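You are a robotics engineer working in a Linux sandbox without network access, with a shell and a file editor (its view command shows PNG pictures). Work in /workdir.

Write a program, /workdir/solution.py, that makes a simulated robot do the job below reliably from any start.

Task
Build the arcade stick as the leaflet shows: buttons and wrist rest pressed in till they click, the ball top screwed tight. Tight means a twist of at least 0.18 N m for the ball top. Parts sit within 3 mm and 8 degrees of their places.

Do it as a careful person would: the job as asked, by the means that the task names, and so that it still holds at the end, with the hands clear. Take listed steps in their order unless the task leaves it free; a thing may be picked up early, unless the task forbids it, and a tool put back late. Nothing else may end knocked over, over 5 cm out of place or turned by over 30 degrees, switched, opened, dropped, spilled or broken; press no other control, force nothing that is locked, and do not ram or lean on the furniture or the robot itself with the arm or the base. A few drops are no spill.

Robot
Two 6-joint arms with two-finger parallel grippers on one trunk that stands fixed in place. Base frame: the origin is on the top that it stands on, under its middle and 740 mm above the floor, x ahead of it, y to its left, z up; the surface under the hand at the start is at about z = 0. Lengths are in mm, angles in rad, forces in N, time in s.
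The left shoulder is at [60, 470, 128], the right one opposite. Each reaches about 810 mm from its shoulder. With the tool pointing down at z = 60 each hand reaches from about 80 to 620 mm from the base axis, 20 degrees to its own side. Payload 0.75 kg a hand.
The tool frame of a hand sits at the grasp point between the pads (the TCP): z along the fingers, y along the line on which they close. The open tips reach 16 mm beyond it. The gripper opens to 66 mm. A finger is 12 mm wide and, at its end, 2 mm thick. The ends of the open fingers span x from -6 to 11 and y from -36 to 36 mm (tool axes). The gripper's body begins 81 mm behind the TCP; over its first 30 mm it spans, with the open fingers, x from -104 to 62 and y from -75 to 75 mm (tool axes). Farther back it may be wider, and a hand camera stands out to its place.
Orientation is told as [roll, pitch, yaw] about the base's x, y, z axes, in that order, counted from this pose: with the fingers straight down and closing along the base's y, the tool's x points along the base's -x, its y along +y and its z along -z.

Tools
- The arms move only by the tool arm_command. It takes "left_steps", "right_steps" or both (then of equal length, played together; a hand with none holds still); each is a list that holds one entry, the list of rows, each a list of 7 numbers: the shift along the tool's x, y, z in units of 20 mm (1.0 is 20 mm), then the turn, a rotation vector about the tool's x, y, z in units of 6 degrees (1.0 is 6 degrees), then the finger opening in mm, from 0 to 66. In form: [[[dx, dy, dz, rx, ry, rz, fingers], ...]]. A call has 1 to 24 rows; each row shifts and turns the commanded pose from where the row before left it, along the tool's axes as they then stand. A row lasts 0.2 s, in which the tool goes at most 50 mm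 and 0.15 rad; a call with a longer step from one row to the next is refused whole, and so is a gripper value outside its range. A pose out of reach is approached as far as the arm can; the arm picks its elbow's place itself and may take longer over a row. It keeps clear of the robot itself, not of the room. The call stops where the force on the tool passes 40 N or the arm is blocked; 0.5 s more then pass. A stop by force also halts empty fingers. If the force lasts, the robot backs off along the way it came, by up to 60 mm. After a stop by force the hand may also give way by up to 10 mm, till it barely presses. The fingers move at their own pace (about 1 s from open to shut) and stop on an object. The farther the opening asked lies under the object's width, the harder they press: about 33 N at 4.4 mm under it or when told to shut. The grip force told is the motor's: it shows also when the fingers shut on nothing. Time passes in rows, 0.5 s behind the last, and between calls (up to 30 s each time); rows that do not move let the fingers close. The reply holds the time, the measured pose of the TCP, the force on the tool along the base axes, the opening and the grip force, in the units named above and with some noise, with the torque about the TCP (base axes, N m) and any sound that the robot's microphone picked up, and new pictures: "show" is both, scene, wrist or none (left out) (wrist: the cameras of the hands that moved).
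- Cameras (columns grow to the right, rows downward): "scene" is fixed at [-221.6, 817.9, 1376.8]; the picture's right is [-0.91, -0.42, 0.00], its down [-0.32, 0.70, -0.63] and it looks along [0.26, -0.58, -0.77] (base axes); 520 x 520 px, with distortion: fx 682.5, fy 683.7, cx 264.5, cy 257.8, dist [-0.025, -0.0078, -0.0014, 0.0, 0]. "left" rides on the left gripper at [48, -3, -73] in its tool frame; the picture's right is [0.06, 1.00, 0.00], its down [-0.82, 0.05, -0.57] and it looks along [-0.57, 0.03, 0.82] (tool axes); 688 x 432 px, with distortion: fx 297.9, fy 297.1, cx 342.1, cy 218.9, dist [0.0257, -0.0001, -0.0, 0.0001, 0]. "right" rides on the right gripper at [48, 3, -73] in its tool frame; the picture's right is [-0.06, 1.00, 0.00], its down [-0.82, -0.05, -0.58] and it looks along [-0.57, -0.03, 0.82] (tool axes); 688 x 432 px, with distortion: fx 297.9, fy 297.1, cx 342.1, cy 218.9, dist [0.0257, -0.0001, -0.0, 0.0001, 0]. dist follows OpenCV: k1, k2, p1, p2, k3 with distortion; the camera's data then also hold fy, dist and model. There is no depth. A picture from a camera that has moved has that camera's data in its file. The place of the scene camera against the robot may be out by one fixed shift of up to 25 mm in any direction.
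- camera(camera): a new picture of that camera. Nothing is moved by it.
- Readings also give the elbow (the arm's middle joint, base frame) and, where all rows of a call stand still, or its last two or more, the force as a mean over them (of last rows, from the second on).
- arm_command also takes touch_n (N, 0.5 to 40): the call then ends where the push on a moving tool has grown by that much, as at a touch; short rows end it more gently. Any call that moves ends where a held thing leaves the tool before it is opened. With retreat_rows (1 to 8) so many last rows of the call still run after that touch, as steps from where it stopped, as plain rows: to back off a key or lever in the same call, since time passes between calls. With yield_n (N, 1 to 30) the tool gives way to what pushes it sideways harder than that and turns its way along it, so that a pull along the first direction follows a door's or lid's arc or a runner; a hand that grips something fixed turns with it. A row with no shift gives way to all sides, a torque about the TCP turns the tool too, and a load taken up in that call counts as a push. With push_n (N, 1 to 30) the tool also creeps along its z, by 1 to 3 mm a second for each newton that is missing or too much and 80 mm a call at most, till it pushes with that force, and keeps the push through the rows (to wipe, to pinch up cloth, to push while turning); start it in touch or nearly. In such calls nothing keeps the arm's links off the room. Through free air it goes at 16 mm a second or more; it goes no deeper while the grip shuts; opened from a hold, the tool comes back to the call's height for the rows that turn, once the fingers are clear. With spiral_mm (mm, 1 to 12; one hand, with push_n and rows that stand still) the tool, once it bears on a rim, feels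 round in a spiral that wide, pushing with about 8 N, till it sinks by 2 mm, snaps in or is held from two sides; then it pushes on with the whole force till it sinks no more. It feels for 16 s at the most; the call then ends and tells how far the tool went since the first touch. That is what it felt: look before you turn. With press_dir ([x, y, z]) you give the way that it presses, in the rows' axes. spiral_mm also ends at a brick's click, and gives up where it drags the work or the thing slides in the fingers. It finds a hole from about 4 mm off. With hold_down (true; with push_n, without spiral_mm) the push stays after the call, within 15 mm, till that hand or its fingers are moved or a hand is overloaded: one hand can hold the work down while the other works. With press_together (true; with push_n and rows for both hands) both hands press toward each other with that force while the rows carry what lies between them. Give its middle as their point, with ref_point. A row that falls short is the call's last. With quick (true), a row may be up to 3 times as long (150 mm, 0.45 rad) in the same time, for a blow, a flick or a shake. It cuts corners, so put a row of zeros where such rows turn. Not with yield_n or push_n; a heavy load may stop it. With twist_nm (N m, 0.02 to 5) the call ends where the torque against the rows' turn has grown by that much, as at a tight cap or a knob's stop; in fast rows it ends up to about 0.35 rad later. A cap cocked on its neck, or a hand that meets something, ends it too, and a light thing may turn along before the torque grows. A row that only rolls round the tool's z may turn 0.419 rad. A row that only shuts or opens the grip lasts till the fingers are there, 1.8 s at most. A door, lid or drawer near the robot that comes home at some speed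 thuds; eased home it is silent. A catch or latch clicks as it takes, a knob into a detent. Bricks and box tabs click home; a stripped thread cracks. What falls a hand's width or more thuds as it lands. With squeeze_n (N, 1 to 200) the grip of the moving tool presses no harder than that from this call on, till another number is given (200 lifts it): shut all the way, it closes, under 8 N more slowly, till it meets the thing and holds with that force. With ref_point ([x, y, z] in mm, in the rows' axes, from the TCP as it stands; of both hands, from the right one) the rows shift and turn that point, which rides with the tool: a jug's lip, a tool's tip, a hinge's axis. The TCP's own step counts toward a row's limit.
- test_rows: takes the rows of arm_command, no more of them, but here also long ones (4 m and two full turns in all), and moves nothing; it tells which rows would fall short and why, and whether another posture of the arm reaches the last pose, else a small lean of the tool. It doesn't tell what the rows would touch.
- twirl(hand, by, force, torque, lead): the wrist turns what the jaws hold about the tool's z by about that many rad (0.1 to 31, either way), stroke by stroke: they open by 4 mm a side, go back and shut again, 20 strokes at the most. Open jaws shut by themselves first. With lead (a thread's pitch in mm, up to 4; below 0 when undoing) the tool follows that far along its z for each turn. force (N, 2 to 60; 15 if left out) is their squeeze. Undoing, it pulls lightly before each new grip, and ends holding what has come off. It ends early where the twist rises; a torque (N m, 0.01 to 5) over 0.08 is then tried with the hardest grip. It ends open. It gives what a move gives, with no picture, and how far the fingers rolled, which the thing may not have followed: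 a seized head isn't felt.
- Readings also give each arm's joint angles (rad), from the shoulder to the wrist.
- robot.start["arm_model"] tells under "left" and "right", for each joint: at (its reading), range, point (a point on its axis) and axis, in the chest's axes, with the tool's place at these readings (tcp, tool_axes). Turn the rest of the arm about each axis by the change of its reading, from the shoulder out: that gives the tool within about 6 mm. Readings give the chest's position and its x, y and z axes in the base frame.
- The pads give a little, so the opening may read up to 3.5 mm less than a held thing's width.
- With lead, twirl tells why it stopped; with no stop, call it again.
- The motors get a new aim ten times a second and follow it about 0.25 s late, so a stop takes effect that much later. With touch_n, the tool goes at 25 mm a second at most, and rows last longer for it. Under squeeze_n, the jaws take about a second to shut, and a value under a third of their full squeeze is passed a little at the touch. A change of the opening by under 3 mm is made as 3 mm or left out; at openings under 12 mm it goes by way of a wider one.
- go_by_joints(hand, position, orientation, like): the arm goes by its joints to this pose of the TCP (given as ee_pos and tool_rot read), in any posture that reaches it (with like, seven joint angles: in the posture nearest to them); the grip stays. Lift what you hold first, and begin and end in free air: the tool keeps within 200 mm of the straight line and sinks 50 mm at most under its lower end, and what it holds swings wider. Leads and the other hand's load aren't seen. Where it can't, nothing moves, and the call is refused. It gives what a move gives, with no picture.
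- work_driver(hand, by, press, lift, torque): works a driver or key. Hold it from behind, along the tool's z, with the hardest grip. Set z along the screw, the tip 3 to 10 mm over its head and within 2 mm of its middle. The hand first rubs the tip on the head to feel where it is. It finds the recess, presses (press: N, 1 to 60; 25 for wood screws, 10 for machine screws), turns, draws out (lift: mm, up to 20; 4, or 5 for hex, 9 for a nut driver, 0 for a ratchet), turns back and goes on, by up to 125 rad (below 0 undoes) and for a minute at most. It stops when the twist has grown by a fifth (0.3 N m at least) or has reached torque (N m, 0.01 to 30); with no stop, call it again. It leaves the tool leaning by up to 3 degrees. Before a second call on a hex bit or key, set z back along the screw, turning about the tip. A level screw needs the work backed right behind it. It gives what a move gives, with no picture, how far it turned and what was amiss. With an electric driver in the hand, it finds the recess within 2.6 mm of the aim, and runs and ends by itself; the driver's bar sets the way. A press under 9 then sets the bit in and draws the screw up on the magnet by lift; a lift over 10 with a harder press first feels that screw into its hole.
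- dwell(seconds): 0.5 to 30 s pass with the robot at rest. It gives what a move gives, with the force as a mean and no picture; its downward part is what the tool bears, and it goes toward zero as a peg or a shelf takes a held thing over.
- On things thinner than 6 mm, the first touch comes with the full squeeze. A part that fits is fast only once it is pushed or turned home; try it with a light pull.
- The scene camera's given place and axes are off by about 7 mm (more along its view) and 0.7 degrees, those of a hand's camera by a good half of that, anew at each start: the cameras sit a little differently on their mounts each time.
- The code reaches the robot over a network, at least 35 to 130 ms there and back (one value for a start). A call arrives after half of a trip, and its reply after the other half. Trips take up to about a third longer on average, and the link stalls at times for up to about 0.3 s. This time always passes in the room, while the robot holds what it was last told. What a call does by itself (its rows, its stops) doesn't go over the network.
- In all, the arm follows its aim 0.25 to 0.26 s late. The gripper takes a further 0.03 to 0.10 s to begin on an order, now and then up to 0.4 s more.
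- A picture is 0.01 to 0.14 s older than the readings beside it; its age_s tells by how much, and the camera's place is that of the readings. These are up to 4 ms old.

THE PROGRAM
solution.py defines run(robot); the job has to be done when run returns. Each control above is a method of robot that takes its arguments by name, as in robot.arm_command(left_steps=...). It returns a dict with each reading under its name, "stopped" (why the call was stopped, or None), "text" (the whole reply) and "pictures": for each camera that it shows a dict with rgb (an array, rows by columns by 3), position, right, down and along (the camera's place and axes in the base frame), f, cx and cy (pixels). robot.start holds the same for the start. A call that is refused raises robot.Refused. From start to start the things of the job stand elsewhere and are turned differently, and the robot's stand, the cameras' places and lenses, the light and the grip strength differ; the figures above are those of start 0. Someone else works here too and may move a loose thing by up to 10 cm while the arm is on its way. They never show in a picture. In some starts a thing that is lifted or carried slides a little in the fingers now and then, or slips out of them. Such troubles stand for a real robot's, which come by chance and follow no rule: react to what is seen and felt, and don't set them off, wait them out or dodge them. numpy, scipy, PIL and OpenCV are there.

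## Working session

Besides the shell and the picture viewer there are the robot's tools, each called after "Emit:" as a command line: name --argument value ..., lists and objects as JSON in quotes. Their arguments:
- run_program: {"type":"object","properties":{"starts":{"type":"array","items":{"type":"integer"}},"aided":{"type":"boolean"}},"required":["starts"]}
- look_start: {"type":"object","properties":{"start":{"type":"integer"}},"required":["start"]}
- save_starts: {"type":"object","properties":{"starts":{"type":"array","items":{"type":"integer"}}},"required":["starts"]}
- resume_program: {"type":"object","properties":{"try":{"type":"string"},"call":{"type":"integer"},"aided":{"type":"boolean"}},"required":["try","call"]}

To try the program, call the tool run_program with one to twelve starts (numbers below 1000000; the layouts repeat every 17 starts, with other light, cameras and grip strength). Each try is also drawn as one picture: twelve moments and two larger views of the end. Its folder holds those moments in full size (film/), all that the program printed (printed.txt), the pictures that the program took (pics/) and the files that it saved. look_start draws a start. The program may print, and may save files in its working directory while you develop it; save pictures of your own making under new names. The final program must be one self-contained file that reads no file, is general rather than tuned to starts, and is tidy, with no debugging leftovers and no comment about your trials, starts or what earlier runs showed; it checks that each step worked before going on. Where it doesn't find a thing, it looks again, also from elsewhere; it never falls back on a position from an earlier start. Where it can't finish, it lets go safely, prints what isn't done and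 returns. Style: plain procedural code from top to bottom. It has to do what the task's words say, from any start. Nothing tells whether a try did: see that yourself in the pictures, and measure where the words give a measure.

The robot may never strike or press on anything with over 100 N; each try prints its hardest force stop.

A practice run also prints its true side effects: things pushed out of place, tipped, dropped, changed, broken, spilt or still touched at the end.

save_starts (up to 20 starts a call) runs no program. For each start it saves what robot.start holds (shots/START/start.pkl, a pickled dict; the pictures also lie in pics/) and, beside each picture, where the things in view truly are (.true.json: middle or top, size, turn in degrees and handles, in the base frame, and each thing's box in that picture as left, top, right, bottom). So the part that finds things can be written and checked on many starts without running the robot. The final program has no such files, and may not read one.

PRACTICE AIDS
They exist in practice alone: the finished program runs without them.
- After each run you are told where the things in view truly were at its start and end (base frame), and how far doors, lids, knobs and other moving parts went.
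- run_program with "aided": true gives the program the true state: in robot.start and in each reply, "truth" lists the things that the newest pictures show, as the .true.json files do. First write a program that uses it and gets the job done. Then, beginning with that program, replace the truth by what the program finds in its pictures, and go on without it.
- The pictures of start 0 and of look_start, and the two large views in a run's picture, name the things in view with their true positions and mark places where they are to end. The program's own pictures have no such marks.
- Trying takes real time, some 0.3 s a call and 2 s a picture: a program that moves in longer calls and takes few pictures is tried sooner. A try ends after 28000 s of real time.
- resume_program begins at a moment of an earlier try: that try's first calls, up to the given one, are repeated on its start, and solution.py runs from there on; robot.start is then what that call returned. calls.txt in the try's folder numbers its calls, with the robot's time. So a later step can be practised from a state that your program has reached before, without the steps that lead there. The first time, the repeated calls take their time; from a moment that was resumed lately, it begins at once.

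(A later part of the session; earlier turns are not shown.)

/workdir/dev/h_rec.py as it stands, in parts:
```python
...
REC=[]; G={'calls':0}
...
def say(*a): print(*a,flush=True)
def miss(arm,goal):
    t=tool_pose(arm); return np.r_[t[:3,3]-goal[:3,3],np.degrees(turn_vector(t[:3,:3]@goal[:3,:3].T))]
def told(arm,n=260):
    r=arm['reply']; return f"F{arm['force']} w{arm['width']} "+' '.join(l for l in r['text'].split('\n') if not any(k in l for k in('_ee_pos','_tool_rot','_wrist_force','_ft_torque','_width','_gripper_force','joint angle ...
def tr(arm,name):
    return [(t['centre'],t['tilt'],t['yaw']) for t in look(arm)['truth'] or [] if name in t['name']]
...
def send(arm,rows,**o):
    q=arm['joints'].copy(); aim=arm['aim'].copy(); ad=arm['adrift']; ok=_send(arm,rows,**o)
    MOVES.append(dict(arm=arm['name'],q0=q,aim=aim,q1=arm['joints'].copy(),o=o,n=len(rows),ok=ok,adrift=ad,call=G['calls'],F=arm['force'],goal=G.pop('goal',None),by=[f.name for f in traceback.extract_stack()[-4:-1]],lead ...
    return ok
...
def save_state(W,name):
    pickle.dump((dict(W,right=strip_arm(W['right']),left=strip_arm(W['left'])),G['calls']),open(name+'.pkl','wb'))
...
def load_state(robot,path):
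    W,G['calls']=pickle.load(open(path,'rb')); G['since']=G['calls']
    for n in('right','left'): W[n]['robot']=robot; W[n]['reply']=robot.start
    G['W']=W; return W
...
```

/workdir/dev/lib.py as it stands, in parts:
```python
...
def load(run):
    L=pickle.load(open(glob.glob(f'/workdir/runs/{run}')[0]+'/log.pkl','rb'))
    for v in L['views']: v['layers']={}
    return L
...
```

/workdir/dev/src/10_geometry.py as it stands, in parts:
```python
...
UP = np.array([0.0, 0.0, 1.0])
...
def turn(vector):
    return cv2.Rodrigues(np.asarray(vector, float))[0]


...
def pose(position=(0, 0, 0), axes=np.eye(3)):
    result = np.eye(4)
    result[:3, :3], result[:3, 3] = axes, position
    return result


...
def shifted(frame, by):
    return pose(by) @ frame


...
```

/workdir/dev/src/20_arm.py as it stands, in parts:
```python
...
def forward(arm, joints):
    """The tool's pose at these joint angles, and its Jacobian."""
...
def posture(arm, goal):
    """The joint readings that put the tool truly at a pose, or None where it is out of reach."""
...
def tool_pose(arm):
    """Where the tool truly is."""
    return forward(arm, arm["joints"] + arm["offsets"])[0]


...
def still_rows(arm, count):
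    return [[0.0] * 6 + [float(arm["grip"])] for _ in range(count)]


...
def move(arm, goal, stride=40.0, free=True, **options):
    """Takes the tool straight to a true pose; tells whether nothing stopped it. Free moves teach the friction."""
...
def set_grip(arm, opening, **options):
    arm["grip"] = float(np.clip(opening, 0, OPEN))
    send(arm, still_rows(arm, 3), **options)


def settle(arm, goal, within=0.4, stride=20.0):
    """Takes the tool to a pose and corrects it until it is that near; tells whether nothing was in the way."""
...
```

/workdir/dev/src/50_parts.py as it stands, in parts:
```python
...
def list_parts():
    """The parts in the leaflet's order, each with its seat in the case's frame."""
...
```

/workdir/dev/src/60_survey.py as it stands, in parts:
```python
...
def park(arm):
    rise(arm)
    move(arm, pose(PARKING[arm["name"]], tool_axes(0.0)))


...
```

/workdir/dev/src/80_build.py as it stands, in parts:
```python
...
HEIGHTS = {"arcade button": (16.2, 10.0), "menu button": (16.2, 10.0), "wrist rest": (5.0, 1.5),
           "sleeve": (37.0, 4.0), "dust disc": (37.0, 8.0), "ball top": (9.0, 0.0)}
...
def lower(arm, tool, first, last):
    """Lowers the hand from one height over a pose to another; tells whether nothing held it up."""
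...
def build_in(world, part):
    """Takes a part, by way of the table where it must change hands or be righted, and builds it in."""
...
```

```bash
cd /workdir && cat dev/src/75_ball.py dev/src/80_build.py dev/src/85_screw.py dev/src/90_run.py; cat dev/build.sh dev/h_rec.py dev/h_y.py dev/lib.py
```

```text
# ---------------------------------------------------------------- the ball's hole

# Where the right hand holds the ball out, and how the left hand is turned to look at it.
SHOWING = pose((330, 0, 260), tool_axes(np.radians(60), -1.0))
PEERING = tool_axes(np.radians(-120), -1.0)


def find_hole(view, centre):
    """How clearly a view shows the ball's hole, a dark spot with red all round it, and its direction or None."""
    red, green, _ = colours(view).transpose(2, 0, 1) + 6
    toward = turn_onto(UP, unit(view["camera"][:3, 3] - centre))
    grid = np.radians(np.array(list(product(np.arange(-66, 67, 1.5), repeat=2))))
    grid = grid[np.hypot(*grid.T) < np.radians(66)]
    frames = toward @ Rotation.from_rotvec(np.column_stack([grid, np.zeros(len(grid))])).as_matrix()

    def ring(image, radius):
        points = centre + np.einsum("nij,kj->nki", frames, radius * spokes(12) + 16.3 * UP)
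        return sample(image, project(view, points).reshape(len(frames), -1, 2))

    dark = np.log(np.hstack([ring(red, 0.8), ring(red, 1.8)]).mean(axis=1))
    score = (np.log(np.sort(ring(red, 4.3))[:, 1]) - dark) * (np.sort(ring(red / green, 4.3))[:, 2] > 1.3)
    if score.max() < 0.25:
        return 0.0, None
    near = frames[:, :, 2] @ frames[score.argmax(), :, 2] > np.cos(0.2)
    weights = near * np.maximum(score - 0.5 * score.max(), 0)
    return score.max(), unit(weights @ frames[:, :, 2])


def inspect_ball(world, part):
    """Shows the held ball to the left camera and notes which way its hole points; tells whether that was seen."""
    right, left, found = world["right"], world["left"], []
    left["grip"] = OPEN
    if not (travel(world, right, SHOWING, part) and still_holds(right, part)
            and travel(world, left, facing(left, SHOWING[:3, 3], PEERING, 185))):
        return False
    view = look(right)
    seen = measure_hold(view, part)
    part["hold"] = part["hold"] if seen is None else seen
    found.append(find_hole(hand_view(view), part["hold"][:3, 3]))
    for roll in (0.0, 2.0, -2.0):
        if move(right, SHOWING @ pose(axes=turn(roll * UP))) and still_holds(right, part):
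            view = look(left)
            ball, ((fit, _),) = fit_part([view], part, tool_pose(right) @ part["hold"], (15, 15, 15, 0, 0, 0), (28, 18, 10, 6, 3, 2))
            score, hole = find_hole(view, ball[:3, 3])
            if fit > 15 and hole is not None:
                found.append((score, tool_pose(right)[:3, :3].T @ hole))
    make_way(world, right)
    if not still_holds(right, part):
        return False
    best = max(found, key=lambda entry: entry[0])[1]
    # An unseen hole may lie under a finger.
    hole = unit(np.array([0.0, 1.0, -0.3])) if best is None else unit(
        sum(score * way for score, way in found if way is not None and angle_between(way, best) < 0.2))
    part["hold"][:3, :3] = turn_onto(UP, -hole)
    return best is not None


# ---------------------------------------------------------------- building

# For each kind: how far above its seat it first meets the case or the lever, and where it is let go.
HEIGHTS = {"arcade button": (16.2, 10.0), "menu button": (16.2, 10.0), "wrist rest": (5.0, 1.5),
           "sleeve": (37.0, 4.0), "dust disc": (37.0, 8.0), "ball top": (9.0, 0.0)}
CLOSED_TIPS = np.array([3.3, 0.0, 15.8])


def see_case(world, view):
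    """The case's pose as a close view shows it, or None where it is not about where it was."""
    case, edges, share = fit_case(view, world["case"], (12, 8, 5, 3, 2, 2), world["parts"])
    near = np.linalg.norm(carry(case, BOX_CORNERS) - carry(world["case"], BOX_CORNERS), axis=1).max() < 9
    return case if near and share > 0.55 and len(edges[0]) > 40 else None


def seat_options(world, part):
    """The poses of the right hand that would hold a part in its seat, the best first."""
    arm, kind, hold, maps, options = world["right"], part["kind"], part["hold"], map_heights(world, part), []
    (entry, release), yaws, view = HEIGHTS[kind], YAWS, make_view(arm, arm["lens"])
    clear = clear_of_fingers(view) & ~cover(view, [(kind, view["tool"] @ hold)])
    points, _, names = case_edges()
    points = points[~np.isin(names, [other["edges"] for other in world["parts"] if other["built"]])]
    if kind == "wrist rest":
        yaws = yaw_of(world["case"]) - yaw_of(pose(axes=upright_axes(hold, 0.0)) @ hold) + np.array([0, np.pi])
    for yaw in yaws:
        axes = upright_axes(hold, yaw)
        tool = pose(carry(world["case"], part["seat"]) - axes @ hold[:3, 3], axes)
        room = room_for(maps, carry(shifted(tool, release * UP), hand_points(breadth(kind, hold) + 8)))
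        cost = ease(arm, shifted(tool, (entry + 25) * UP))
        if room > 0 and cost is not None:
            shown = inside(clear, project(view, carry(world["case"], points), shifted(tool, (entry + 15) * UP) @ arm["mount"]))
            options.append((cost + CRAMPED[min(room + 2, 6)] - min(shown.sum(), 180) / 45, tool))
    return [tool for _, tool in sorted(options, key=lambda option: option[0])]


def line_up(world, part):
    """Carries a part over its seat and looks at both; gives the tool's pose that seats it, or None."""
    arm, kind, unseen = world["right"], part["kind"], 0
    # The wrist rest would hide its recess, so it is held beside it for the look.
    aside = -28 * world["case"][:3, 1] * (kind == "wrist rest")
    for attempt in range(4):
        options = seat_options(world, part)
        if not options:
            return None
        tool = options[min(2 * attempt, len(options) - 1)]
        arrived = travel(world, arm, shifted(tool, (HEIGHTS[kind][0] + 15 + 25 * unseen) * UP + aside), part)
        if not still_holds(arm, part):
            return None
        if not arrived:
            continue
        view = look(arm)
        hold = measure_hold(view, part)
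        if hold is None:
            return None
        part["hold"], case = hold, see_case(world, view)
        if not can_build(world, arm, kind, hold, 0.06):
            return None
        if case is not None:
            axes = turn_onto(tool[:3, :3] @ hold[:3, 2], UP) @ tool[:3, :3]
            if kind == "wrist rest":
                axes = turn(UP * wrapped(2 * (yaw_of(case) - yaw_of(pose(axes=axes) @ hold))) / 2) @ axes
            world["case close by"] = case
            return pose(carry(case, part["seat"]) - axes @ hold[:3, 3], axes)
        unseen += 1
        if unseen == 2:
            world["case lost"] = True
            return None
    return None


def lower(arm, tool, first, last):
    """Lowers the hand from one height over a pose to another; tells whether nothing held it up."""
    for height in np.linspace(first, last, int(np.ceil((first - last) / 2.5)) + 1):
        goal = shifted(tool, height * UP)
        if not move(arm, goal, 3) or tool_pose(arm)[2, 3] - goal[2, 3] > 1.6:
            return False
    return True


def feel_for_seat(arm):
    """Lets the hand feel round for the seat of a part that bears on a rim."""
    send(arm, still_rows(arm, 2), push_n=8, spiral_mm=4)
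    arm["aim"], arm["adrift"] = arm["joints"].copy(), True


def insert(world, part, tool):
    """Lowers a lined-up part into its seat and lets go; tells whether it went in."""
    arm, (entry, release) = world["right"], HEIGHTS[part["kind"]]
    move(arm, shifted(tool, (entry + 12) * UP), 15)
    settle(arm, shifted(tool, (entry + 4) * UP), 0.3)
    if not lower(arm, tool, entry + 1.5, release) and still_holds(arm, part):
        feel_for_seat(arm)
    if not still_holds(arm, part) or tool_pose(arm)[2, 3] - tool[2, 3] > release + 2:
        withdraw(arm, (entry + 15) * UP)
        return False
    set_grip(arm, arm["width"] + 9)
    part["hold"] = None
    withdraw(arm, (tool[2, 3] + entry + 30 - tool_pose(arm)[2, 3]) * UP)
    return True


def is_seated(world, view, part):
    """Whether a view shows a part in its seat."""
    case = see_case(world, view)
    if case is None:
        return False
    seat = case @ pose(part["seat"])
    view["blocks"] = ()
    frame, ((fit, shown),) = fit_part([view], part, seat, (3, 3, 1, 0, 0, 0), (6, 4, 2.5))
    return fit > 0.5 * shown > 5 and np.linalg.norm((frame - seat)[:3, 3]) < 3


def press(world, part, axes):
    """Presses a part home with the closed fingers; tells whether it clicked."""
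    arm = world["right"]
    spot = carry(world["case close by"], part["seat"] + CLOUDS[part["kind"]][:, 2].max() * UP)
    tool = pose(spot - axes @ CLOSED_TIPS, axes)
    set_grip(arm, 0)
    if move(arm, shifted(tool, 12 * UP), 10) and settle(arm, shifted(tool, 4 * UP), 0.8, 4):
        for depth in range(0, 16, 2):
            if clicked(arm) or not move(arm, shifted(tool, -depth * UP), 2, False) or arm["force"][2] > 33:
                break
    withdraw(arm, 35 * UP)
    return clicked(arm)


def clicked(arm):
    return any("snap" in sound or "click" in sound for sound in arm["heard"])


def install(world, part):
    """Builds in the part that the right hand holds; tells whether that worked."""
    arm, kind = world["right"], part["kind"]
    if kind == "ball top" and not inspect_ball(world, part):
        return False
    tool = line_up(world, part)
    if tool is None:
        return False
    arm["heard"].clear()
    if kind == "ball top":
        return screw_on(world, part, tool)
    if not insert(world, part, tool):
        return False
    set_grip(arm, OPEN)
    seated = is_seated(world, look(arm), part)
    return press(world, part, tool[:3, :3]) if kind not in ("sleeve", "dust disc") else True


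def build_in(world, part):
    """Takes a part, by way of the table where it must change hands or be righted, and builds it in."""
    for _ in range(14):
        if world["case lost"]:
            find_case_again(world)
        on_top = [other for other in world["parts"] if part is world["rest"] and other is not part and other["frame"] is not None
                  and 0 < floor_under(world, other["frame"][:3, 3], other) < PEG_SHOULDER]
        taken = on_top[0] if on_top else part
        arm = fetch(world, taken)
        if arm is None:
            continue
        if taken is part and can_build(world, arm, part["kind"], part["hold"]) and install(world, part):
            part["built"] = True
            return
        for _ in range(3):
            if still_holds(arm, taken):
                set_down(world, arm, taken)
        if taken["hold"] is not None:
            raise Unfinished(f"the {taken['name']} could not be set down")
    raise Unfinished(f"the {part['name']} could not be built in")


def look_round(robot):
    """Calibrates the arms and maps the table."""
    right, left, parts = make_arm(robot, "right"), make_arm(robot, "left"), list_parts()
    views, case = survey(right, left)
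    clutter, wall = map_clutter(views, case)
    right["elbow limit"] = wall - 90
    world = {"right": right, "left": left, "case": case, "case lost": False, "parts": parts, "board": find_board(views),
             "clutter": clutter, "rest": next(part for part in parts if part["kind"] == "wrist rest")}
    find_parts(world, views, parts)
    return world


def screw_on(world, part, tool):
    arm, entry = world["right"], HEIGHTS["ball top"][0]
    settle(arm, shifted(tool, (entry + 4) * UP), 0.3)
    lower(arm, tool, entry + 1.5, 3)
    say(' ball z', miss(arm, tool), told(arm), tr(arm, 'ball'))
    for _ in range(4):
        take_reading(arm, arm["robot"].twirl(hand="right", by=31, force=15, torque=0.25, lead=1.0))
        say(' twirl', miss(arm, tool), arm['reply']['stopped'], told(arm, 900), tr(arm, 'ball'))
        if arm['reply']['stopped']: break
    part["hold"] = None
    arm["aim"], arm["adrift"], arm["grip"] = arm["joints"].copy(), True, arm["width"]
    set_grip(arm, OPEN)
    withdraw(arm, 50 * UP)
    return True


def run(robot):
    world = look_round(robot)
    for part in world["parts"]:
        build_in(world, part)
    park(world["right"])
#!/bin/bash
cd /workdir; cat dev/src/*.py "$@" > solution.py; python3 -m py_compile solution.py && rm -rf __pycache__


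# ---- dev recorder
import pickle,time,traceback,os
np.set_printoptions(precision=1,suppress=True,linewidth=200)
REC=[]; G={'calls':0}
def look(arm):
    reply = arm["robot"].camera(camera=arm["name"])
    v=make_view(arm, reply["pictures"][arm["name"]])
    v['truth']=reply.get('truth'); v['n']=len(REC); v['call']=G['calls']
    v['offsets']=arm['offsets'].copy(); v['by']=traceback.extract_stack()[-2].name
    if 'W' in G:
        v['case']=G['W']['case']; v['parts']=[{k:(x.copy() if hasattr(x,'copy') else x) for k,x in p.items()} for p in G['W']['parts']]
    REC.append(v); return v
def strip_arm(a): return {k:v for k,v in a.items() if k not in('robot','reply')}
def dump(robot,**more):
    A={}
    for v in REC: A.setdefault(v['arm']['name'],strip_arm(v['arm']))
    pickle.dump(dict(start=robot.start,views=[dict(v,arm=A[v['arm']['name']],layers={}) for v in REC],arms=A,**more),open('log.pkl','wb'))
def say(*a): print(*a,flush=True)
def miss(arm,goal):
    t=tool_pose(arm); return np.r_[t[:3,3]-goal[:3,3],np.degrees(turn_vector(t[:3,:3]@goal[:3,:3].T))]
def told(arm,n=260):
    r=arm['reply']; return f"F{arm['force']} w{arm['width']} "+' '.join(l for l in r['text'].split('\n') if not any(k in l for k in('_ee_pos','_tool_rot','_wrist_force','_ft_torque','_width','_gripper_force','joint angles','_elbow','chest','time_s','truth','mean force','joints allow')))[:n]
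def tr(arm,name):
    return [(t['centre'],t['tilt'],t['yaw']) for t in look(arm)['truth'] or [] if name in t['name']]
class Counted:
    def __init__(s,r): s.r=r; s.start=r.start; s.Refused=r.Refused
    def __getattr__(s,k):
        def call(**kw):
            G['calls']+=1
            if G['calls']-G.get('since',0)>G.get('limit',160): raise KeyError('too many calls')
            r=getattr(s.r,k)(**kw); G['t']=r.get('time_s',G.get('t',0))
            for l in [l for l in r.get('text','').splitlines() if l.startswith('heard') or 'approached as far' in l]+([r['stopped']] if r.get('stopped') else []): say('   !',G['calls'],k,l[:150])
            return r
        return call
def brief(x):
    if isinstance(x,np.ndarray) and x.shape==(4,4): return f"{x[:3,3]}z{np.round(x[:3,2],2).tolist()}"
    if isinstance(x,dict): return x.get('name','')
    if isinstance(x,tuple): return ' '.join(brief(y) for y in x)
    if isinstance(x,np.ndarray) and x.shape==(3,3): return str(np.degrees(Rotation.from_matrix(x@TOOL_DOWN).as_euler('xyz')).round())
    if isinstance(x,float): return f'{x:.2f}'
    return str(x)
def trace(name,show=None):
    f=globals()[name]
    def g(*a,**k):
        r=f(*a,**k); s=brief(r) if show is None else show(r,*a)
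        if s is not None: say(f" {G['calls']}/v{len(REC)-1} {name}",s)
        return r
    globals()[name]=g
for n in('plan_grasp','look_closely','measure_hold','insert','is_seated','find_case_again','plan_setting','find_hole','follow_case'): trace(n)
trace('search',lambda r,W,p:brief(p['frame']))
trace('pick',lambda r,W,a,p,*_:f"{r} w{a['width']} {brief(p['hold'])}")
trace('inspect_ball',lambda r,W,p:f"{r} {brief(p['hold'])}")
trace('see_case',lambda r,W,v:'None' if r is None else f"{(r-W['case'])[:3,3]} {np.degrees(turn_vector(r[:3,:3]@W['case'][:3,:3].T))}")
trace('lower',lambda r,a,t,*_:f"{r} {miss(a,t)} F{a['force']}")
trace('feel_for_seat',lambda r,a:f"{tool_pose(a)[:3,3]} {told(a,500)}")
trace('press',lambda r,W,*_:f"{r}")
trace('travel',lambda r,W,a,g,*_:None if r else f"FAILED {a['name']} {brief(g)}")
MOVES=[]
_send=send
def send(arm,rows,**o):
    q=arm['joints'].copy(); aim=arm['aim'].copy(); ad=arm['adrift']; ok=_send(arm,rows,**o)
    MOVES.append(dict(arm=arm['name'],q0=q,aim=aim,q1=arm['joints'].copy(),o=o,n=len(rows),ok=ok,adrift=ad,call=G['calls'],F=arm['force'],goal=G.pop('goal',None),by=[f.name for f in traceback.extract_stack()[-4:-1]],lead=arm['lead'].copy()))
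    return ok
_aim_for=aim_for
def aim_for(arm,goal): G['goal']=goal; return _aim_for(arm,goal)
def save_state(W,name):
    pickle.dump((dict(W,right=strip_arm(W['right']),left=strip_arm(W['left'])),G['calls']),open(name+'.pkl','wb'))
_build_in=build_in
def build_in(W,p):
    G['W']=W; G['since']=G['calls']; i=[q is p for q in W['parts']].index(True); save_state(W,f'state{i}')
    say(f"== {i} {p['name']} call {G['calls']} t{G.get('t',0):.0f} {brief(p['frame'])}"); _build_in(W,p)
def load_state(robot,path):
    W,G['calls']=pickle.load(open(path,'rb')); G['since']=G['calls']
    for n in('right','left'): W[n]['robot']=robot; W[n]['reply']=robot.start
    G['W']=W; return W
_run=run
def run(robot):
    robot=Counted(robot); t0=time.time()
    try: (globals().get('experiment') or _run)(robot)
    finally:
        say('end',G['calls'],G.get('t'),round(time.time()-t0)); W=G.get('W',{}); dump(robot,moves=MOVES,case=W.get('case'),clutter=W.get('clutter'),board=W.get('board'))
def experiment(robot):
    W=load_state(robot,'/workdir/runs/018_start3/state8.pkl'); W['case lost']=False
    L=pickle.load(open('/workdir/shots/3/start.pkl','rb'))
    for n in('right','left'): W[n]['lens']=L['pictures'][n]
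    for p,q in zip(W['parts'],list_parts()): p['edges']=q['edges']
    for p in W['parts'][8:]: build_in(W,p)
    park(W['right'])
import glob,pickle,json,sys,os,time
exec(''.join(open(f).read() for f in sorted(glob.glob('/workdir/dev/src/*.py'))))
np.set_printoptions(precision=1,suppress=True,linewidth=200)
def load(run):
    L=pickle.load(open(glob.glob(f'/workdir/runs/{run}')[0]+'/log.pkl','rb'))
    for v in L['views']: v['layers']={}
    return L
def save(name,img): cv2.imwrite(name,cv2.cvtColor(np.clip(img,0,255).astype(np.uint8),cv2.COLOR_RGB2BGR))
def truth_of(n):
    s=pickle.load(open(f'/workdir/shots/{n%17}/start.pkl','rb')); return s
def crop_fit(v,part,frame,size=200,half=None,search=2):
    c=project(v,frame[:3,3])[0]; pts,nr=outline(v,part['kind'],frame); px=project(v,carry(frame,pts))
    half=half or max(14,np.abs(px-c).max()*1.35); k=size/2/half
    M=np.array([[k,0,size/2-k*c[0]],[0,k,size/2-k*c[1]]]); im=cv2.warpAffine(v['picture']['rgb'],M,(size,size),flags=cv2.INTER_CUBIC)
    (p,f,n),sh=match_outline(v,part,frame,search)
    for q in px: cv2.circle(im,tuple(np.round(M@[*q,1]).astype(int).tolist()),1,(255,255,255),-1)
    for q in f: cv2.circle(im,tuple(np.round(M@[*q,1]).astype(int).tolist()),1,(255,0,255),-1)
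    return im
def grid(ims,cols):
    ims=list(ims)+[ims[0]*0]*(-len(ims)%cols); return np.vstack([np.hstack(ims[i:i+cols]) for i in range(0,len(ims),cols)])
```

```bash
cd /workdir && cat > dev/h_y.py <<'EOF'
def experiment(robot):
    W=load_state(robot,'/workdir/runs/018_start3/state8.pkl'); W['case lost']=False
    L=pickle.load(open('/workdir/shots/3/start.pkl','rb'))
    for n in('right','left'): W[n]['lens']=L['pictures'][n]
    W['right']['elbow limit']=510; W['left']['elbow limit']=540
    for p,q in zip(W['parts'],list_parts()): p['edges']=q['edges']
    for p in W['parts'][8:]: build_in(W,p)
    park(W['right'])
EOF
sed -i 's/aside = -28 \* world/aside = -0 * world/' dev/src/80_build.py
dev/build.sh dev/h_rec.py dev/h_y.py; cat runs/019_start3/printed.txt | head -60; cat dev/t7.py
```

```text
== 8 wrist rest call 448 t0 [ 458.4 -250.5    8. ]z[0.0, 0.0, 1.0]
 448/v-1 plan_grasp right [ 0.  0. 85.] 49.00
 451/v0 look_closely [ 459.8 -253.     8. ]z[0.0, 0.0, 1.0]
 461/v0 pick True w26.9 [ 2.7  0.  13.9]z[-0.0, -0.0, -1.0]
 465/v1 measure_hold [ 3.2 -0.5 13.9]z[-0.0, -0.0, -1.0]
 465/v1 see_case None
 467/v2 measure_hold [ 3.3 -0.6 13.9]z[-0.0, -0.0, -1.0]
 467/v2 see_case None
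 468/v3 measure_hold [ 3.3 -0.6 13.9]z[-0.0, -0.0, -1.0]
 468/v3 plan_setting [ 113.3 -140.8   22.2]z[0.0, 0.0, -1.0]
   ! 476 arm_command stopped in row 9 (right hand): the arm was blocked (upper arm on something outside); the commanded pose is now the measured one
 478/v3 travel FAILED right [ 250. -470.  250.]z[0.0, 0.0, -1.0]
   ! 479 arm_command stopped in row 3 (right hand): the arm was blocked; the commanded pose is now the measured one
 500/v13 follow_case True
 500/v13 find_case_again None
 500/v13 plan_grasp right [ 0.  0. 90.] 49.00
 502/v14 look_closely [ 112.9 -139.4    8. ]z[0.0, 0.0, 1.0]
 507/v14 pick False w48.7 None
 507/v14 plan_grasp right [  0.   9. -90.] 49.00
 509/v15 look_closely [ 112.7 -142.9    8. ]z[0.0, 0.0, 1.0]
 519/v15 pick True w26.9 [ 1.4  0.  15.2]z[0.16, 0.0, -0.99]
 520/v16 measure_hold [ 0.  -0.1 15.2]z[0.16, 0.0, -0.99]
 520/v16 plan_setting [ 115.2 -141.9   23.3]z[-0.08, -0.13, -0.99]
 528/v16 plan_grasp right [ 0.  0. 60.] 49.00
 530/v17 look_closely [ 113.5 -145.8    8. ]z[-0.0, -0.0, 1.0]
 537/v17 pick True w26.9 [ 3.5  0.  13.9]z[-0.0, 0.0, -1.0]
 539/v18 measure_hold [ 0.7 -0.1 13.9]z[-0.0, 0.0, -1.0]
 539/v18 see_case None
 541/v19 measure_hold [ 0.7 -0.1 13.9]z[-0.0, 0.0, -1.0]
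 541/v19 see_case None
 542/v20 measure_hold [ 0.7 -0.1 13.9]z[-0.0, 0.0, -1.0]
 542/v20 plan_setting [ 113.9 -143.3   22.2]z[-0.0, 0.0, -1.0]
   ! 550 arm_command stopped in row 9 (right hand): the arm was blocked (upper arm on something outside); the commanded pose is now the measured one
   ! 552 go_by_joints stopped (right hand): the arm was blocked (upper arm on something outside); the commanded pose is now the measured one
 552/v20 travel FAILED right [ 250. -470.  250.]z[0.0, 0.0, -1.0]
   ! 553 arm_command stopped in row 3 (right hand): the arm was blocked; the commanded pose is now the measured one
 574/v30 follow_case True
 574/v30 find_case_again None
 574/v30 plan_grasp right [ 0.  0. 90.] 49.00
 576/v31 look_closely [ 114.  -147.1    8. ]z[0.0, 0.0, 1.0]
 581/v31 pick False w48.7 None
 581/v31 plan_grasp right [  0.   9. -90.] 49.00
 583/v32 look_closely [ 114.1 -150.9    8. ]z[0.0, 0.0, 1.0]
 589/v32 pick True w26.9 [ 2.6  0.  13.1]z[0.15, 0.0, -0.99]
 590/v33 measure_hold [ 2.7 -0.  13.1]z[0.15, 0.0, -0.99]
 590/v33 plan_setting [ 116.4 -163.9   20.9]z[-0.08, -0.13, -0.99]
 598/v33 plan_grasp right [ 0.  0. 60.] 49.00
 600/v34 look_closely [ 113.5 -169.1    8. ]z[-0.0, -0.0, 1.0]
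 608/v34 pick True w26.9 [ 2.9  0.  13.6]z[0.0, 0.0, -1.0]
end 609 892.7 102
Traceback (most recent call last):
  File "solution.py", line 1852, in run
    try: (globals().get('experiment') or _run)(robot)
         ~~~~~~~~~~~~~~~~~~~~~~~~~~~~~~~~~~~~~^^^^^^^
  File "solution.py", line 1860, in experiment
    for p in W['parts'][8:]: build_in(W,p)
exec(open('/workdir/dev/lib.py').read())
for r in ['012_start%d'%i for i in (1,2,3,5,7,8,9,12,13,14)]+['011_start0','011_start4']:
    L=load(r); V=L['views']; parts=list_parts()
    W={'case':L['case'],'parts':parts,'rest':parts[8],'clutter':map_clutter(V,L['case']),'board':find_board(V),**L['arms']}
    find_parts(W,V,parts); o=[]
    if r=='012_start8': parts[9]['frame']=lying('sleeve',carry(L['case'],(143.8,-54.7,0)),0,(0.1,-1,0))
    for p in parts:
        if p['frame'] is None: o.append('MISSING'); continue
        t=time.time(); g=plan_grasp(W,p)
        if g is None: o.append('NONE')
        else:
            e=Rotation.from_matrix(g[1]@TOOL_DOWN).as_euler('xyz'); tool=grasp_pose(p['kind'],p['frame'],g[1]); p['hold']=inverse(tool)@toward_hand(p['kind'],p['frame'],g[1])
            s=f"{g[0]['name'][0]}{e[1]:.2f}/{g[2]-breadth(p['kind'],p['hold']):.0f}"
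            if can_build(W,g[0],p['kind'],p['hold']):
                v=V[0]; W['right']['clear']=clear_of_fingers(dict(v,width=30)); W['right']['lens']=v; s+=f"s{len(seat_options(W,p))}"
            else:
                g[0]['joints']=posture(g[0],tool); g[0]['width']=30; q=plan_setting(W,g[0],p); s+=f"->{None if q is None else q[:2,3].round()}"
            o.append(s)
        p['built']=True;p['frame']=None;p['hold']=None
    print(r,W['board'][:2,3],np.degrees(yaw_of(W['board'])).round(),' '.join(o))
```

Emit:
resume_program --try "018_start3" --call 448 --aided true

```text
start 3: the program ran to its end; ended at 1098 s after 166 calls; force stops 0; side effects: none; picture: runs/020_start3/film.png
truly, at the start (base frame, mm): arcade stick case middle [310.0, -150.0, 44.0], turned -90.0 degrees; lever sleeve middle [488.0, -171.0, 13.0], turned 124.0 degrees; dust disc middle [312.0, -372.0, 28.0], turned -110.0 degrees; arcade button middle [448.0, 20.0, 12.0], turned -73.0 degrees; arcade button middle [154.0, -133.0, 12.0], turned -10.0 degrees; arcade button middle [160.0, -19.0, 12.0], turned -60.0 degrees; arcade button middle [346.0, 39.0, 12.0], turned -177.0 degrees; arcade button middle [295.0, 115.0, 12.0], turned 42.0 degrees; arcade button middle [377.0, 109.0, 12.0], turned 118.0 degrees; menu button middle [439.0, -54.0, 12.0], turned 1.0 degrees; menu button middle [146.0, 138.0, 12.0], turned -163.0 degrees; wrist rest middle [459.0, -252.0, 8.0], turned -95.0 degrees; ball top middle [433.0, -196.0, 17.0], turned -111.0 degrees; solid state drive middle [325.0, 232.0, 54.0], turned -90.0 degrees; solid state drive middle [325.0, 275.0, 54.0], turned -90.0 degrees; peg holder middle [312.0, -372.0, 17.0], turned -110.0 degrees
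truly, at the end (base frame, mm): arcade stick case middle [307.0, -150.0, 44.0], turned -89.0 degrees; lever sleeve middle [313.0, -72.0, 63.0], turned 63.0 degrees; dust disc middle [312.0, -72.0, 51.0], turned -169.0 degrees; arcade button middle [300.0, -199.0, 46.0], turned -61.0 degrees; arcade button middle [301.0, -236.0, 46.0], turned 82.0 degrees; arcade button middle [339.0, -241.0, 46.0], turned 11.0 degrees; arcade button middle [286.0, -165.0, 46.0], turned 20.0 degrees; arcade button middle [324.0, -170.0, 46.0], turned 90.0 degrees; arcade button middle [338.0, -204.0, 46.0], turned 145.0 degrees; menu button middle [374.0, -104.0, 46.0], turned 80.0 degrees; menu button middle [374.0, -141.0, 46.0], turned -145.0 degrees; wrist rest middle [241.0, -152.0, 54.0], turned -89.0 degrees; ball top middle [314.0, -72.0, 94.0], turned 150.0 degrees; memory bar middle [285.0, 405.0, 31.0], turned -90.0 degrees; memory bar middle [285.0, 365.0, 31.0], turned -90.0 degrees; thumb nut middle [277.0, 318.0, 29.0], turned -90.0 degrees
 press True
== 9 sleeve call 488 t709 [ 487.4 -169.6   12.4]z[0.0, 0.0, 1.0]
 488/v2 plan_grasp right [ 0.  0. 90.] 33.00
 490/v3 look_closely [ 488.5 -170.7   12.9]z[0.0, 0.0, 1.0]
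 495/v3 pick True w12.0 [ 2.7  0.  15.8]z[0.0, 0.0, -1.0]
 498/v4 measure_hold [ 2.3  0.1 15.9]z[0.01, 0.0, -1.0]
 498/v4 see_case [0.7 0.1 0.2] [0.1 0.7 0.1]
 521/v4 lower True [-0.2 -0.3  3.6 -0.   0.2 -0.4] F[0.5 0.7 0.7]
 523/v4 insert True
 525/v5 see_case [ 0.4 -0.   0. ] [0.2 0.7 0.1]
 525/v5 is_seated True
== 10 dust disc call 525 t757 [ 313.1 -372.9   28.4]z[0.0, 0.0, 1.0]
 525/v5 plan_grasp right [ 0.  0. 15.] 57.95
 527/v6 look_closely [ 313.7 -372.7   27.4]z[0.0, 0.0, 1.0]
 535/v6 pick True w36.7 [2.2 0.  9.5]z[0.0, 0.0, -1.0]
 539/v7 measure_hold [2.  0.  9.6]z[0.0, 0.0, -1.0]
 539/v7 see_case [0.5 0.1 1.4] [-0.4  0.6  0.2]
 561/v7 lower True [-0.9 -0.2  9.1 -0.1  0.  -0.3] F[ 0.2 -1.3  0.5]
 563/v7 insert True
 565/v8 see_case [ 0.4 -0.   1.9] [-0.6  0.7  0.1]
 565/v8 is_seated True
== 11 ball top call 565 t808 [ 432.6 -195.6   14.8]z[0.0, 0.0, 1.0]
 565/v8 plan_grasp right [0. 0. 0.] 53.87
 572/v10 find_hole 0.00 None
 572/v10 look_closely [ 432.8 -195.3   16.3]z[0.0, 0.0, 1.0]
 577/v10 pick True w32.8 [-0.1  0.   7. ]z[-0.0, 0.0, -1.0]
 581/v11 measure_hold [0.2 0.1 6.2]z[-0.0, 0.0, -1.0]
 581/v11 find_hole 0.00 None
 583/v12 find_hole 1.5351944 [ 0.4  0.7 -0.5]
 585/v13 find_hole 1.3789465 [ 0.4  0.7 -0.5]
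 588/v14 find_hole 1.3315125 [ 0.4  0.7 -0.5]
 589/v14 inspect_ball True [0.2 0.1 6.2]z[-0.0, -0.0, -1.0]
 591/v15 measure_hold [0.2 0.  6.3]z[-0.0, -0.0, -1.0]
 591/v15 see_case [ 0.5 -0.1  1.4] [-0.4  0.7  0.1]
 600/v15 lower False [ 0.3 -0.3  9.8  0.2 -0.2  0. ] F[-2.7 -2.9  5. ]
 ball z [ 0.3 -0.3  9.8  0.2 -0.2  0. ] F[-2.7 -2.9  5. ] w32.8  [([319.0, -71.0, 102.0], 1, -51.0)]
 twirl [  -0.7   -1.    -6.2   -0.5    0.2 -160.2] None F[3.  3.9 0. ] w66.1 fingers rolled: 18.5 strokes: 7 [([318.0, -72.0, 96.0], 0, -29.0)]
 twirl [  -2.1   -0.9  -11.7   -0.3   -0.1 -159. ] None F[-1.6 -2.3 -1.4] w65.5 fingers rolled: 9.425 strokes: 4 [([317.0, -72.0, 95.0], 0, 152.0)]
 twirl [  -6.3    5.6  -35.    -1.2    1.8 -155.6] None F[-0.7  1.   3.7] w65.8 fingers rolled: 7.645 strokes: 4 [([314.0, -72.0, 94.0], 0, 153.0)]
   ! 608 twirl the grip shut on nothing
 twirl [ -4.1   5.5 -33.1   0.6   0.9  24.5] the grip shut on nothing F[1.3 1.5 1.7] w25.5 fingers rolled: 0.0 strokes: 0 stopped: the grip shut on nothing [([314.0, -72.0, 94.0], 0, 150.0)]
end 614 1097.7 190
```

```bash
cd /workdir && head -20 runs/020_start3/printed.txt; sed -n '448,470p;595,620p' runs/020_start3/calls.txt | cut -c1-260
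```

```text
== 8 wrist rest call 448 t0 [ 458.4 -250.5    8. ]z[0.0, 0.0, 1.0]
 448/v-1 plan_grasp right [ 0.  0. 85.] 49.00
 451/v0 look_closely [ 459.7 -252.9    8. ]z[0.0, 0.0, 1.0]
 458/v0 pick True w26.9 [ 3.5  0.  14.3]z[-0.0, 0.0, -1.0]
 462/v1 measure_hold [ 3.4  0.  14.3]z[-0.0, 0.0, -1.0]
 462/v1 see_case [0.8 0.1 1. ] [-0.3  0.4  0.1]
 471/v1 lower True [ 0.2 -1.2  2.8 -0.1 -0.  -0.2] F[-1.8 -2.9  7.3]
 473/v1 insert True
 475/v2 see_case [0.8 0.3 0.5] [-0.2  1.1  0.1]
 475/v2 is_seated True
   ! 487 arm_command heard: snap
 488/v2 press True
== 9 sleeve call 488 t709 [ 487.4 -169.6   12.4]z[0.0, 0.0, 1.0]
 488/v2 plan_grasp right [ 0.  0. 90.] 33.00
 490/v3 look_closely [ 488.5 -170.7   12.9]z[0.0, 0.0, 1.0]
 495/v3 pick True w12.0 [ 2.7  0.  15.8]z[0.0, 0.0, -1.0]
 498/v4 measure_hold [ 2.3  0.1 15.9]z[0.01, 0.0, -1.0]
 498/v4 see_case [0.7 0.1 0.2] [0.1 0.7 0.1]
 521/v4 lower True [-0.2 -0.3  3.6 -0.   0.2 -0.4] F[0.5 0.7 0.7]
 523/v4 insert True
448 656.4 s arm_command
449 658.2 s arm_command
450 659.2 s arm_command
451 659.3 s camera
452 660.3 s arm_command
453 662.5 s arm_command
454 663.9 s arm_command
455 665.1 s arm_command
456 666.5 s arm_command
457 668.1 s arm_command
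458 669.7 s arm_command
459 671.1 s arm_command
460 673.3 s arm_command
461 674.7 s arm_command
462 674.8 s camera
463 675.9 s arm_command
464 677.1 s arm_command
465 678.1 s arm_command
466 679.1 s arm_command
467 680.1 s arm_command
468 681.1 s arm_command
469 682.8 s arm_command
470 683.8 s arm_command
595 858.5 s arm_command
596 859.5 s arm_command
597 860.5 s arm_command
598 861.5 s arm_command
599 862.5 s arm_command
600 864.4 s arm_command
601 864.5 s camera
602 936.9 s twirl
603 937.0 s camera
604 998.3 s twirl
605 998.4 s camera
606 1068.3 s twirl
607 1068.4 s camera
608 1088.2 s twirl
609 1088.3 s camera
610 1090.1 s arm_command
611 1092.7 s arm_command
612 1093.5 s go_by_joints
613 1094.7 s arm_command
614 1097.7 s arm_command
```

View /workdir/runs/020_start3/film.png

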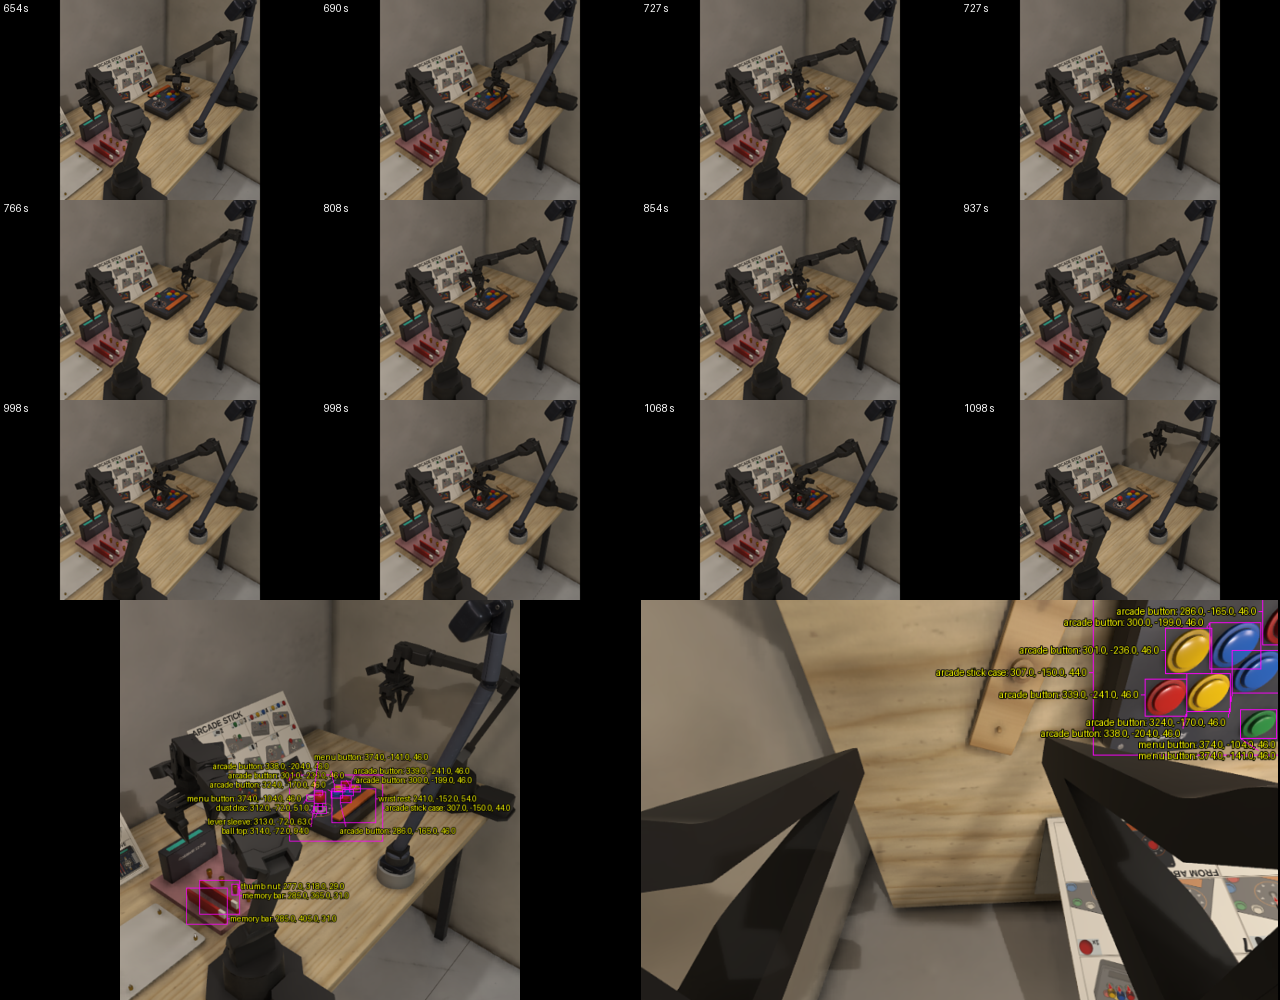

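```bash
cd /workdir
python3 - <<'EOF'
import pickle
s=pickle.load(open('shots/3/start.pkl','rb')); print(s['arm_model']['right']['range'])
EOF
cat > dev/h_y.py <<'EOF'
def screw_on(W, part, tool):
    arm, entry = W["right"], HEIGHTS["ball top"][0]
    settle(arm, shifted(tool, (entry + 4) * UP), 0.3)
    W['tool']=tool; save_state(W,'state_ball'); say('saved at',G['calls'])
    def rep(s):
        t=tr(arm,'ball'); c=[(t['centre'],t['yaw']) for t in REC[-1]['truth'] if 'case' in t['name']]
        say(s,G['calls'],miss(arm,tool)[:3],'q6 %.3f lag %.3f'%(arm['joints'][5],arm['aim'][5]-arm['joints'][5]),'F',arm['force'],'T',arm['reply']['right_ft_torque'],'w',arm['width'],t,c)
    def at(q6,h):
        q=posture(arm,tool); return shifted(tool@pose(axes=turn(UP*(q6-q[5])*sgn)),h*UP)
    sgn=np.sign(forward(arm,arm['joints'])[1][3:,5]@tool[:3,2]); say('sgn',sgn)
    settle(arm,at(-2.0*sgn,entry+4),0.3); rep('above')
    lower(arm,at(-2.0*sgn,0),entry+1.5,3); rep('lowered')
    h=tool_pose(arm)[2,3]-tool[2,3]
    for k in range(12):
        for q in (0,2.0):
            h-=0.32
            ok=move(arm,at(q*sgn,h-1.0),free=False,twist_nm=0.12); rep(f'turn{k} {ok}')
            if not ok: say(told(arm,600)); break
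        if not ok: break
        set_grip(arm,arm['width']+10); h=min(h,tool_pose(arm)[2,3]-tool[2,3]+0.5)
        move(arm,at(-2.0*sgn,h)); settle(arm,at(-2.0*sgn,h),0.4); set_grip(arm,0)
    save_state(W,'state_tight'); say('saved at',G['calls'])
    for k in range(14):
        rows=[[0,0,0,0,0,0.5,0]]*2+still_rows(arm,2); send(arm,rows); arm['aim'][5]+=sgn*np.radians(6); rep('more')
    raise SystemExit
def experiment(robot):
    W=load_state(robot,'/workdir/runs/020_start3/state11.pkl')
    build_in(W,W['parts'][11])
EOF
sed -i 's/raise SystemExit/set_grip(arm,OPEN); withdraw(arm,50*UP); return True/' dev/h_y.py
dev/build.sh dev/h_rec.py dev/h_y.py
```

```text
[[-3.05433, 3.05433], [-1.81514, 1.22173], [0.0, 0.0], [0.03491, 3.10669], [-3.05433, 3.05433], [-1.8326, 2.19911], [-3.05433, 3.05433]]
```

Emit:
resume_program --try "020_start3" --call 565 --aided true

```text
start 3: the program crashed; ended at 1077 s after 160 calls; force stops 0; side effects: none; picture: runs/021_start3/film.png
truly, at the start (base frame, mm): arcade stick case middle [310.0, -150.0, 44.0], turned -90.0 degrees; lever sleeve middle [488.0, -171.0, 13.0], turned 124.0 degrees; dust disc middle [312.0, -372.0, 28.0], turned -110.0 degrees; arcade button middle [448.0, 20.0, 12.0], turned -73.0 degrees; arcade button middle [154.0, -133.0, 12.0], turned -10.0 degrees; arcade button middle [160.0, -19.0, 12.0], turned -60.0 degrees; arcade button middle [346.0, 39.0, 12.0], turned -177.0 degrees; arcade button middle [295.0, 115.0, 12.0], turned 42.0 degrees; arcade button middle [377.0, 109.0, 12.0], turned 118.0 degrees; menu button middle [439.0, -54.0, 12.0], turned 1.0 degrees; menu button middle [146.0, 138.0, 12.0], turned -163.0 degrees; wrist rest middle [459.0, -252.0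, 8.0], turned -95.0 degrees; ball top middle [433.0, -196.0, 17.0], turned -111.0 degrees; solid state drive middle [325.0, 232.0, 54.0], turned -90.0 degrees; solid state drive middle [325.0, 275.0, 54.0], turned -90.0 degrees; peg holder middle [312.0, -372.0, 17.0], turned -110.0 degrees
truly, at the end (base frame, mm): arcade stick case middle [310.0, -150.0, 44.0], turned -90.0 degrees; lever sleeve middle [318.0, -72.0, 63.0], turned 78.0 degrees; dust disc middle [317.0, -72.0, 51.0], turned -79.0 degrees; arcade button middle [302.0, -199.0, 46.0], turned -62.0 degrees; arcade button middle [302.0, -236.0, 46.0], turned 81.0 degrees; arcade button middle [340.0, -241.0, 46.0], turned 10.0 degrees; arcade button middle [288.0, -164.0, 46.0], turned 19.0 degrees; arcade button middle [326.0, -170.0, 46.0], turned 89.0 degrees; arcade button middle [340.0, -204.0, 46.0], turned 144.0 degrees; menu button middle [377.0, -142.0, 46.0], turned -146.0 degrees; wrist rest middle [244.0, -150.0, 54.0], turned -90.0 degrees; ball top middle [318.0, -72.0, 93.0], turned 169.0 degrees; memory bar middle [285.0, 405.0, 31.0], turned -90.0 degrees; memory bar middle [285.0, 365.0, 31.0], turned -90.0 degrees; thumb nut middle [277.0, 318.0, 29.0], turned -90.0 degrees; solid state drive middle [325.0, 275.0, 54.0], turned -90.0 degrees
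[-5.3 -8.3  6.4] T [0.05, -0.04, 0.01] w 29.7 [([318.0, -72.0, 94.0], 0, -76.0)] [([310.0, -150.0, 44.0], -90.0)]
turn8 True 718 [ -1.1   0.5 -14.5] q6 1.991 lag 0.018 F [-5.3 -7.4  8.1] T [0.03, -0.09, 0.02] w 29.7 [([318.0, -72.0, 93.0], 0, 169.0)] [([310.0, -150.0, 44.0], -90.0)]
end 726 1076.7 136
Traceback (most recent call last):
  File "solution.py", line 1887, in run
    try: (globals().get('experiment') or _run)(robot)
         ~~~~~~~~~~~~~~~~~~~~~~~~~~~~~~~~~~~~~^^^^^^^
  File "solution.py", line 1917, in experiment
    build_in(W,W['parts'][11])
    ~~~~~~~~^^^^^^^^^^^^^^^^^^
  File "solution.py", line 1879, in build_in
    say(f"== {i} {p['name']} call {G['calls']} t{G.get('t',0):.0f} {brief(p['frame'])}"); _build_in(W,p)
                                                                                          ~~~~~~~~~^^^^^
  File "solution.py", line 1763, in build_in
    if taken is part and can_build(world, arm, part["kind"], part["hold"]) and install(world, part):
                                                                               ~~~~~~~^^^^^^^^^^^^^
  File "solution.py", line 1744, in install
    return screw_on(world, part, tool)
  File "solution.py", line 1910, in screw_on
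    move(arm,at(-2.0*sgn,h)); settle(arm,at(-2.0*sgn,h),0.4); set_grip(arm,0)
                              ~~~~~~^^^^^^^^^^^^^^^^^^^^^^^^
  File "solution.py", line 295, in settle
    if not move(arm, goal, stride) or np.linalg.norm(arm["force"]) > 20:
           ~~~~^^^^^^^^^^^^^^^^^^^
  File "solution.py", line 261, in move
    if not send(arm, rows + still_rows(arm, 1), **options):
           ~~~~^^^^^^^^^^^^^^^^^^^^^^^^^^^^^^^^^^^^^^^^^^^
  File "solution.py", line 1869, in send
    q=arm['joints'].copy(); aim=arm['aim'].copy(); ad=arm['adrift']; ok=_send(arm,rows,**o)
                                                                        ~~~~~^^^^^^^^^^^^^^
  File "solution.py", line 232, in send
    reply = arm["robot"].arm_command(**{arm["name"] + "_steps": [rows[first:first + 24]]}, **options)
  File "solution.py", line 1838, in call
    if G['calls']-G.get('since',0)>G.get('limit',160): raise KeyError('too many calls')
                                                       ^^^^^^^^^^^^^^^^^^^^^^^^^^^^^^^^
KeyError: 'too many calls'
```

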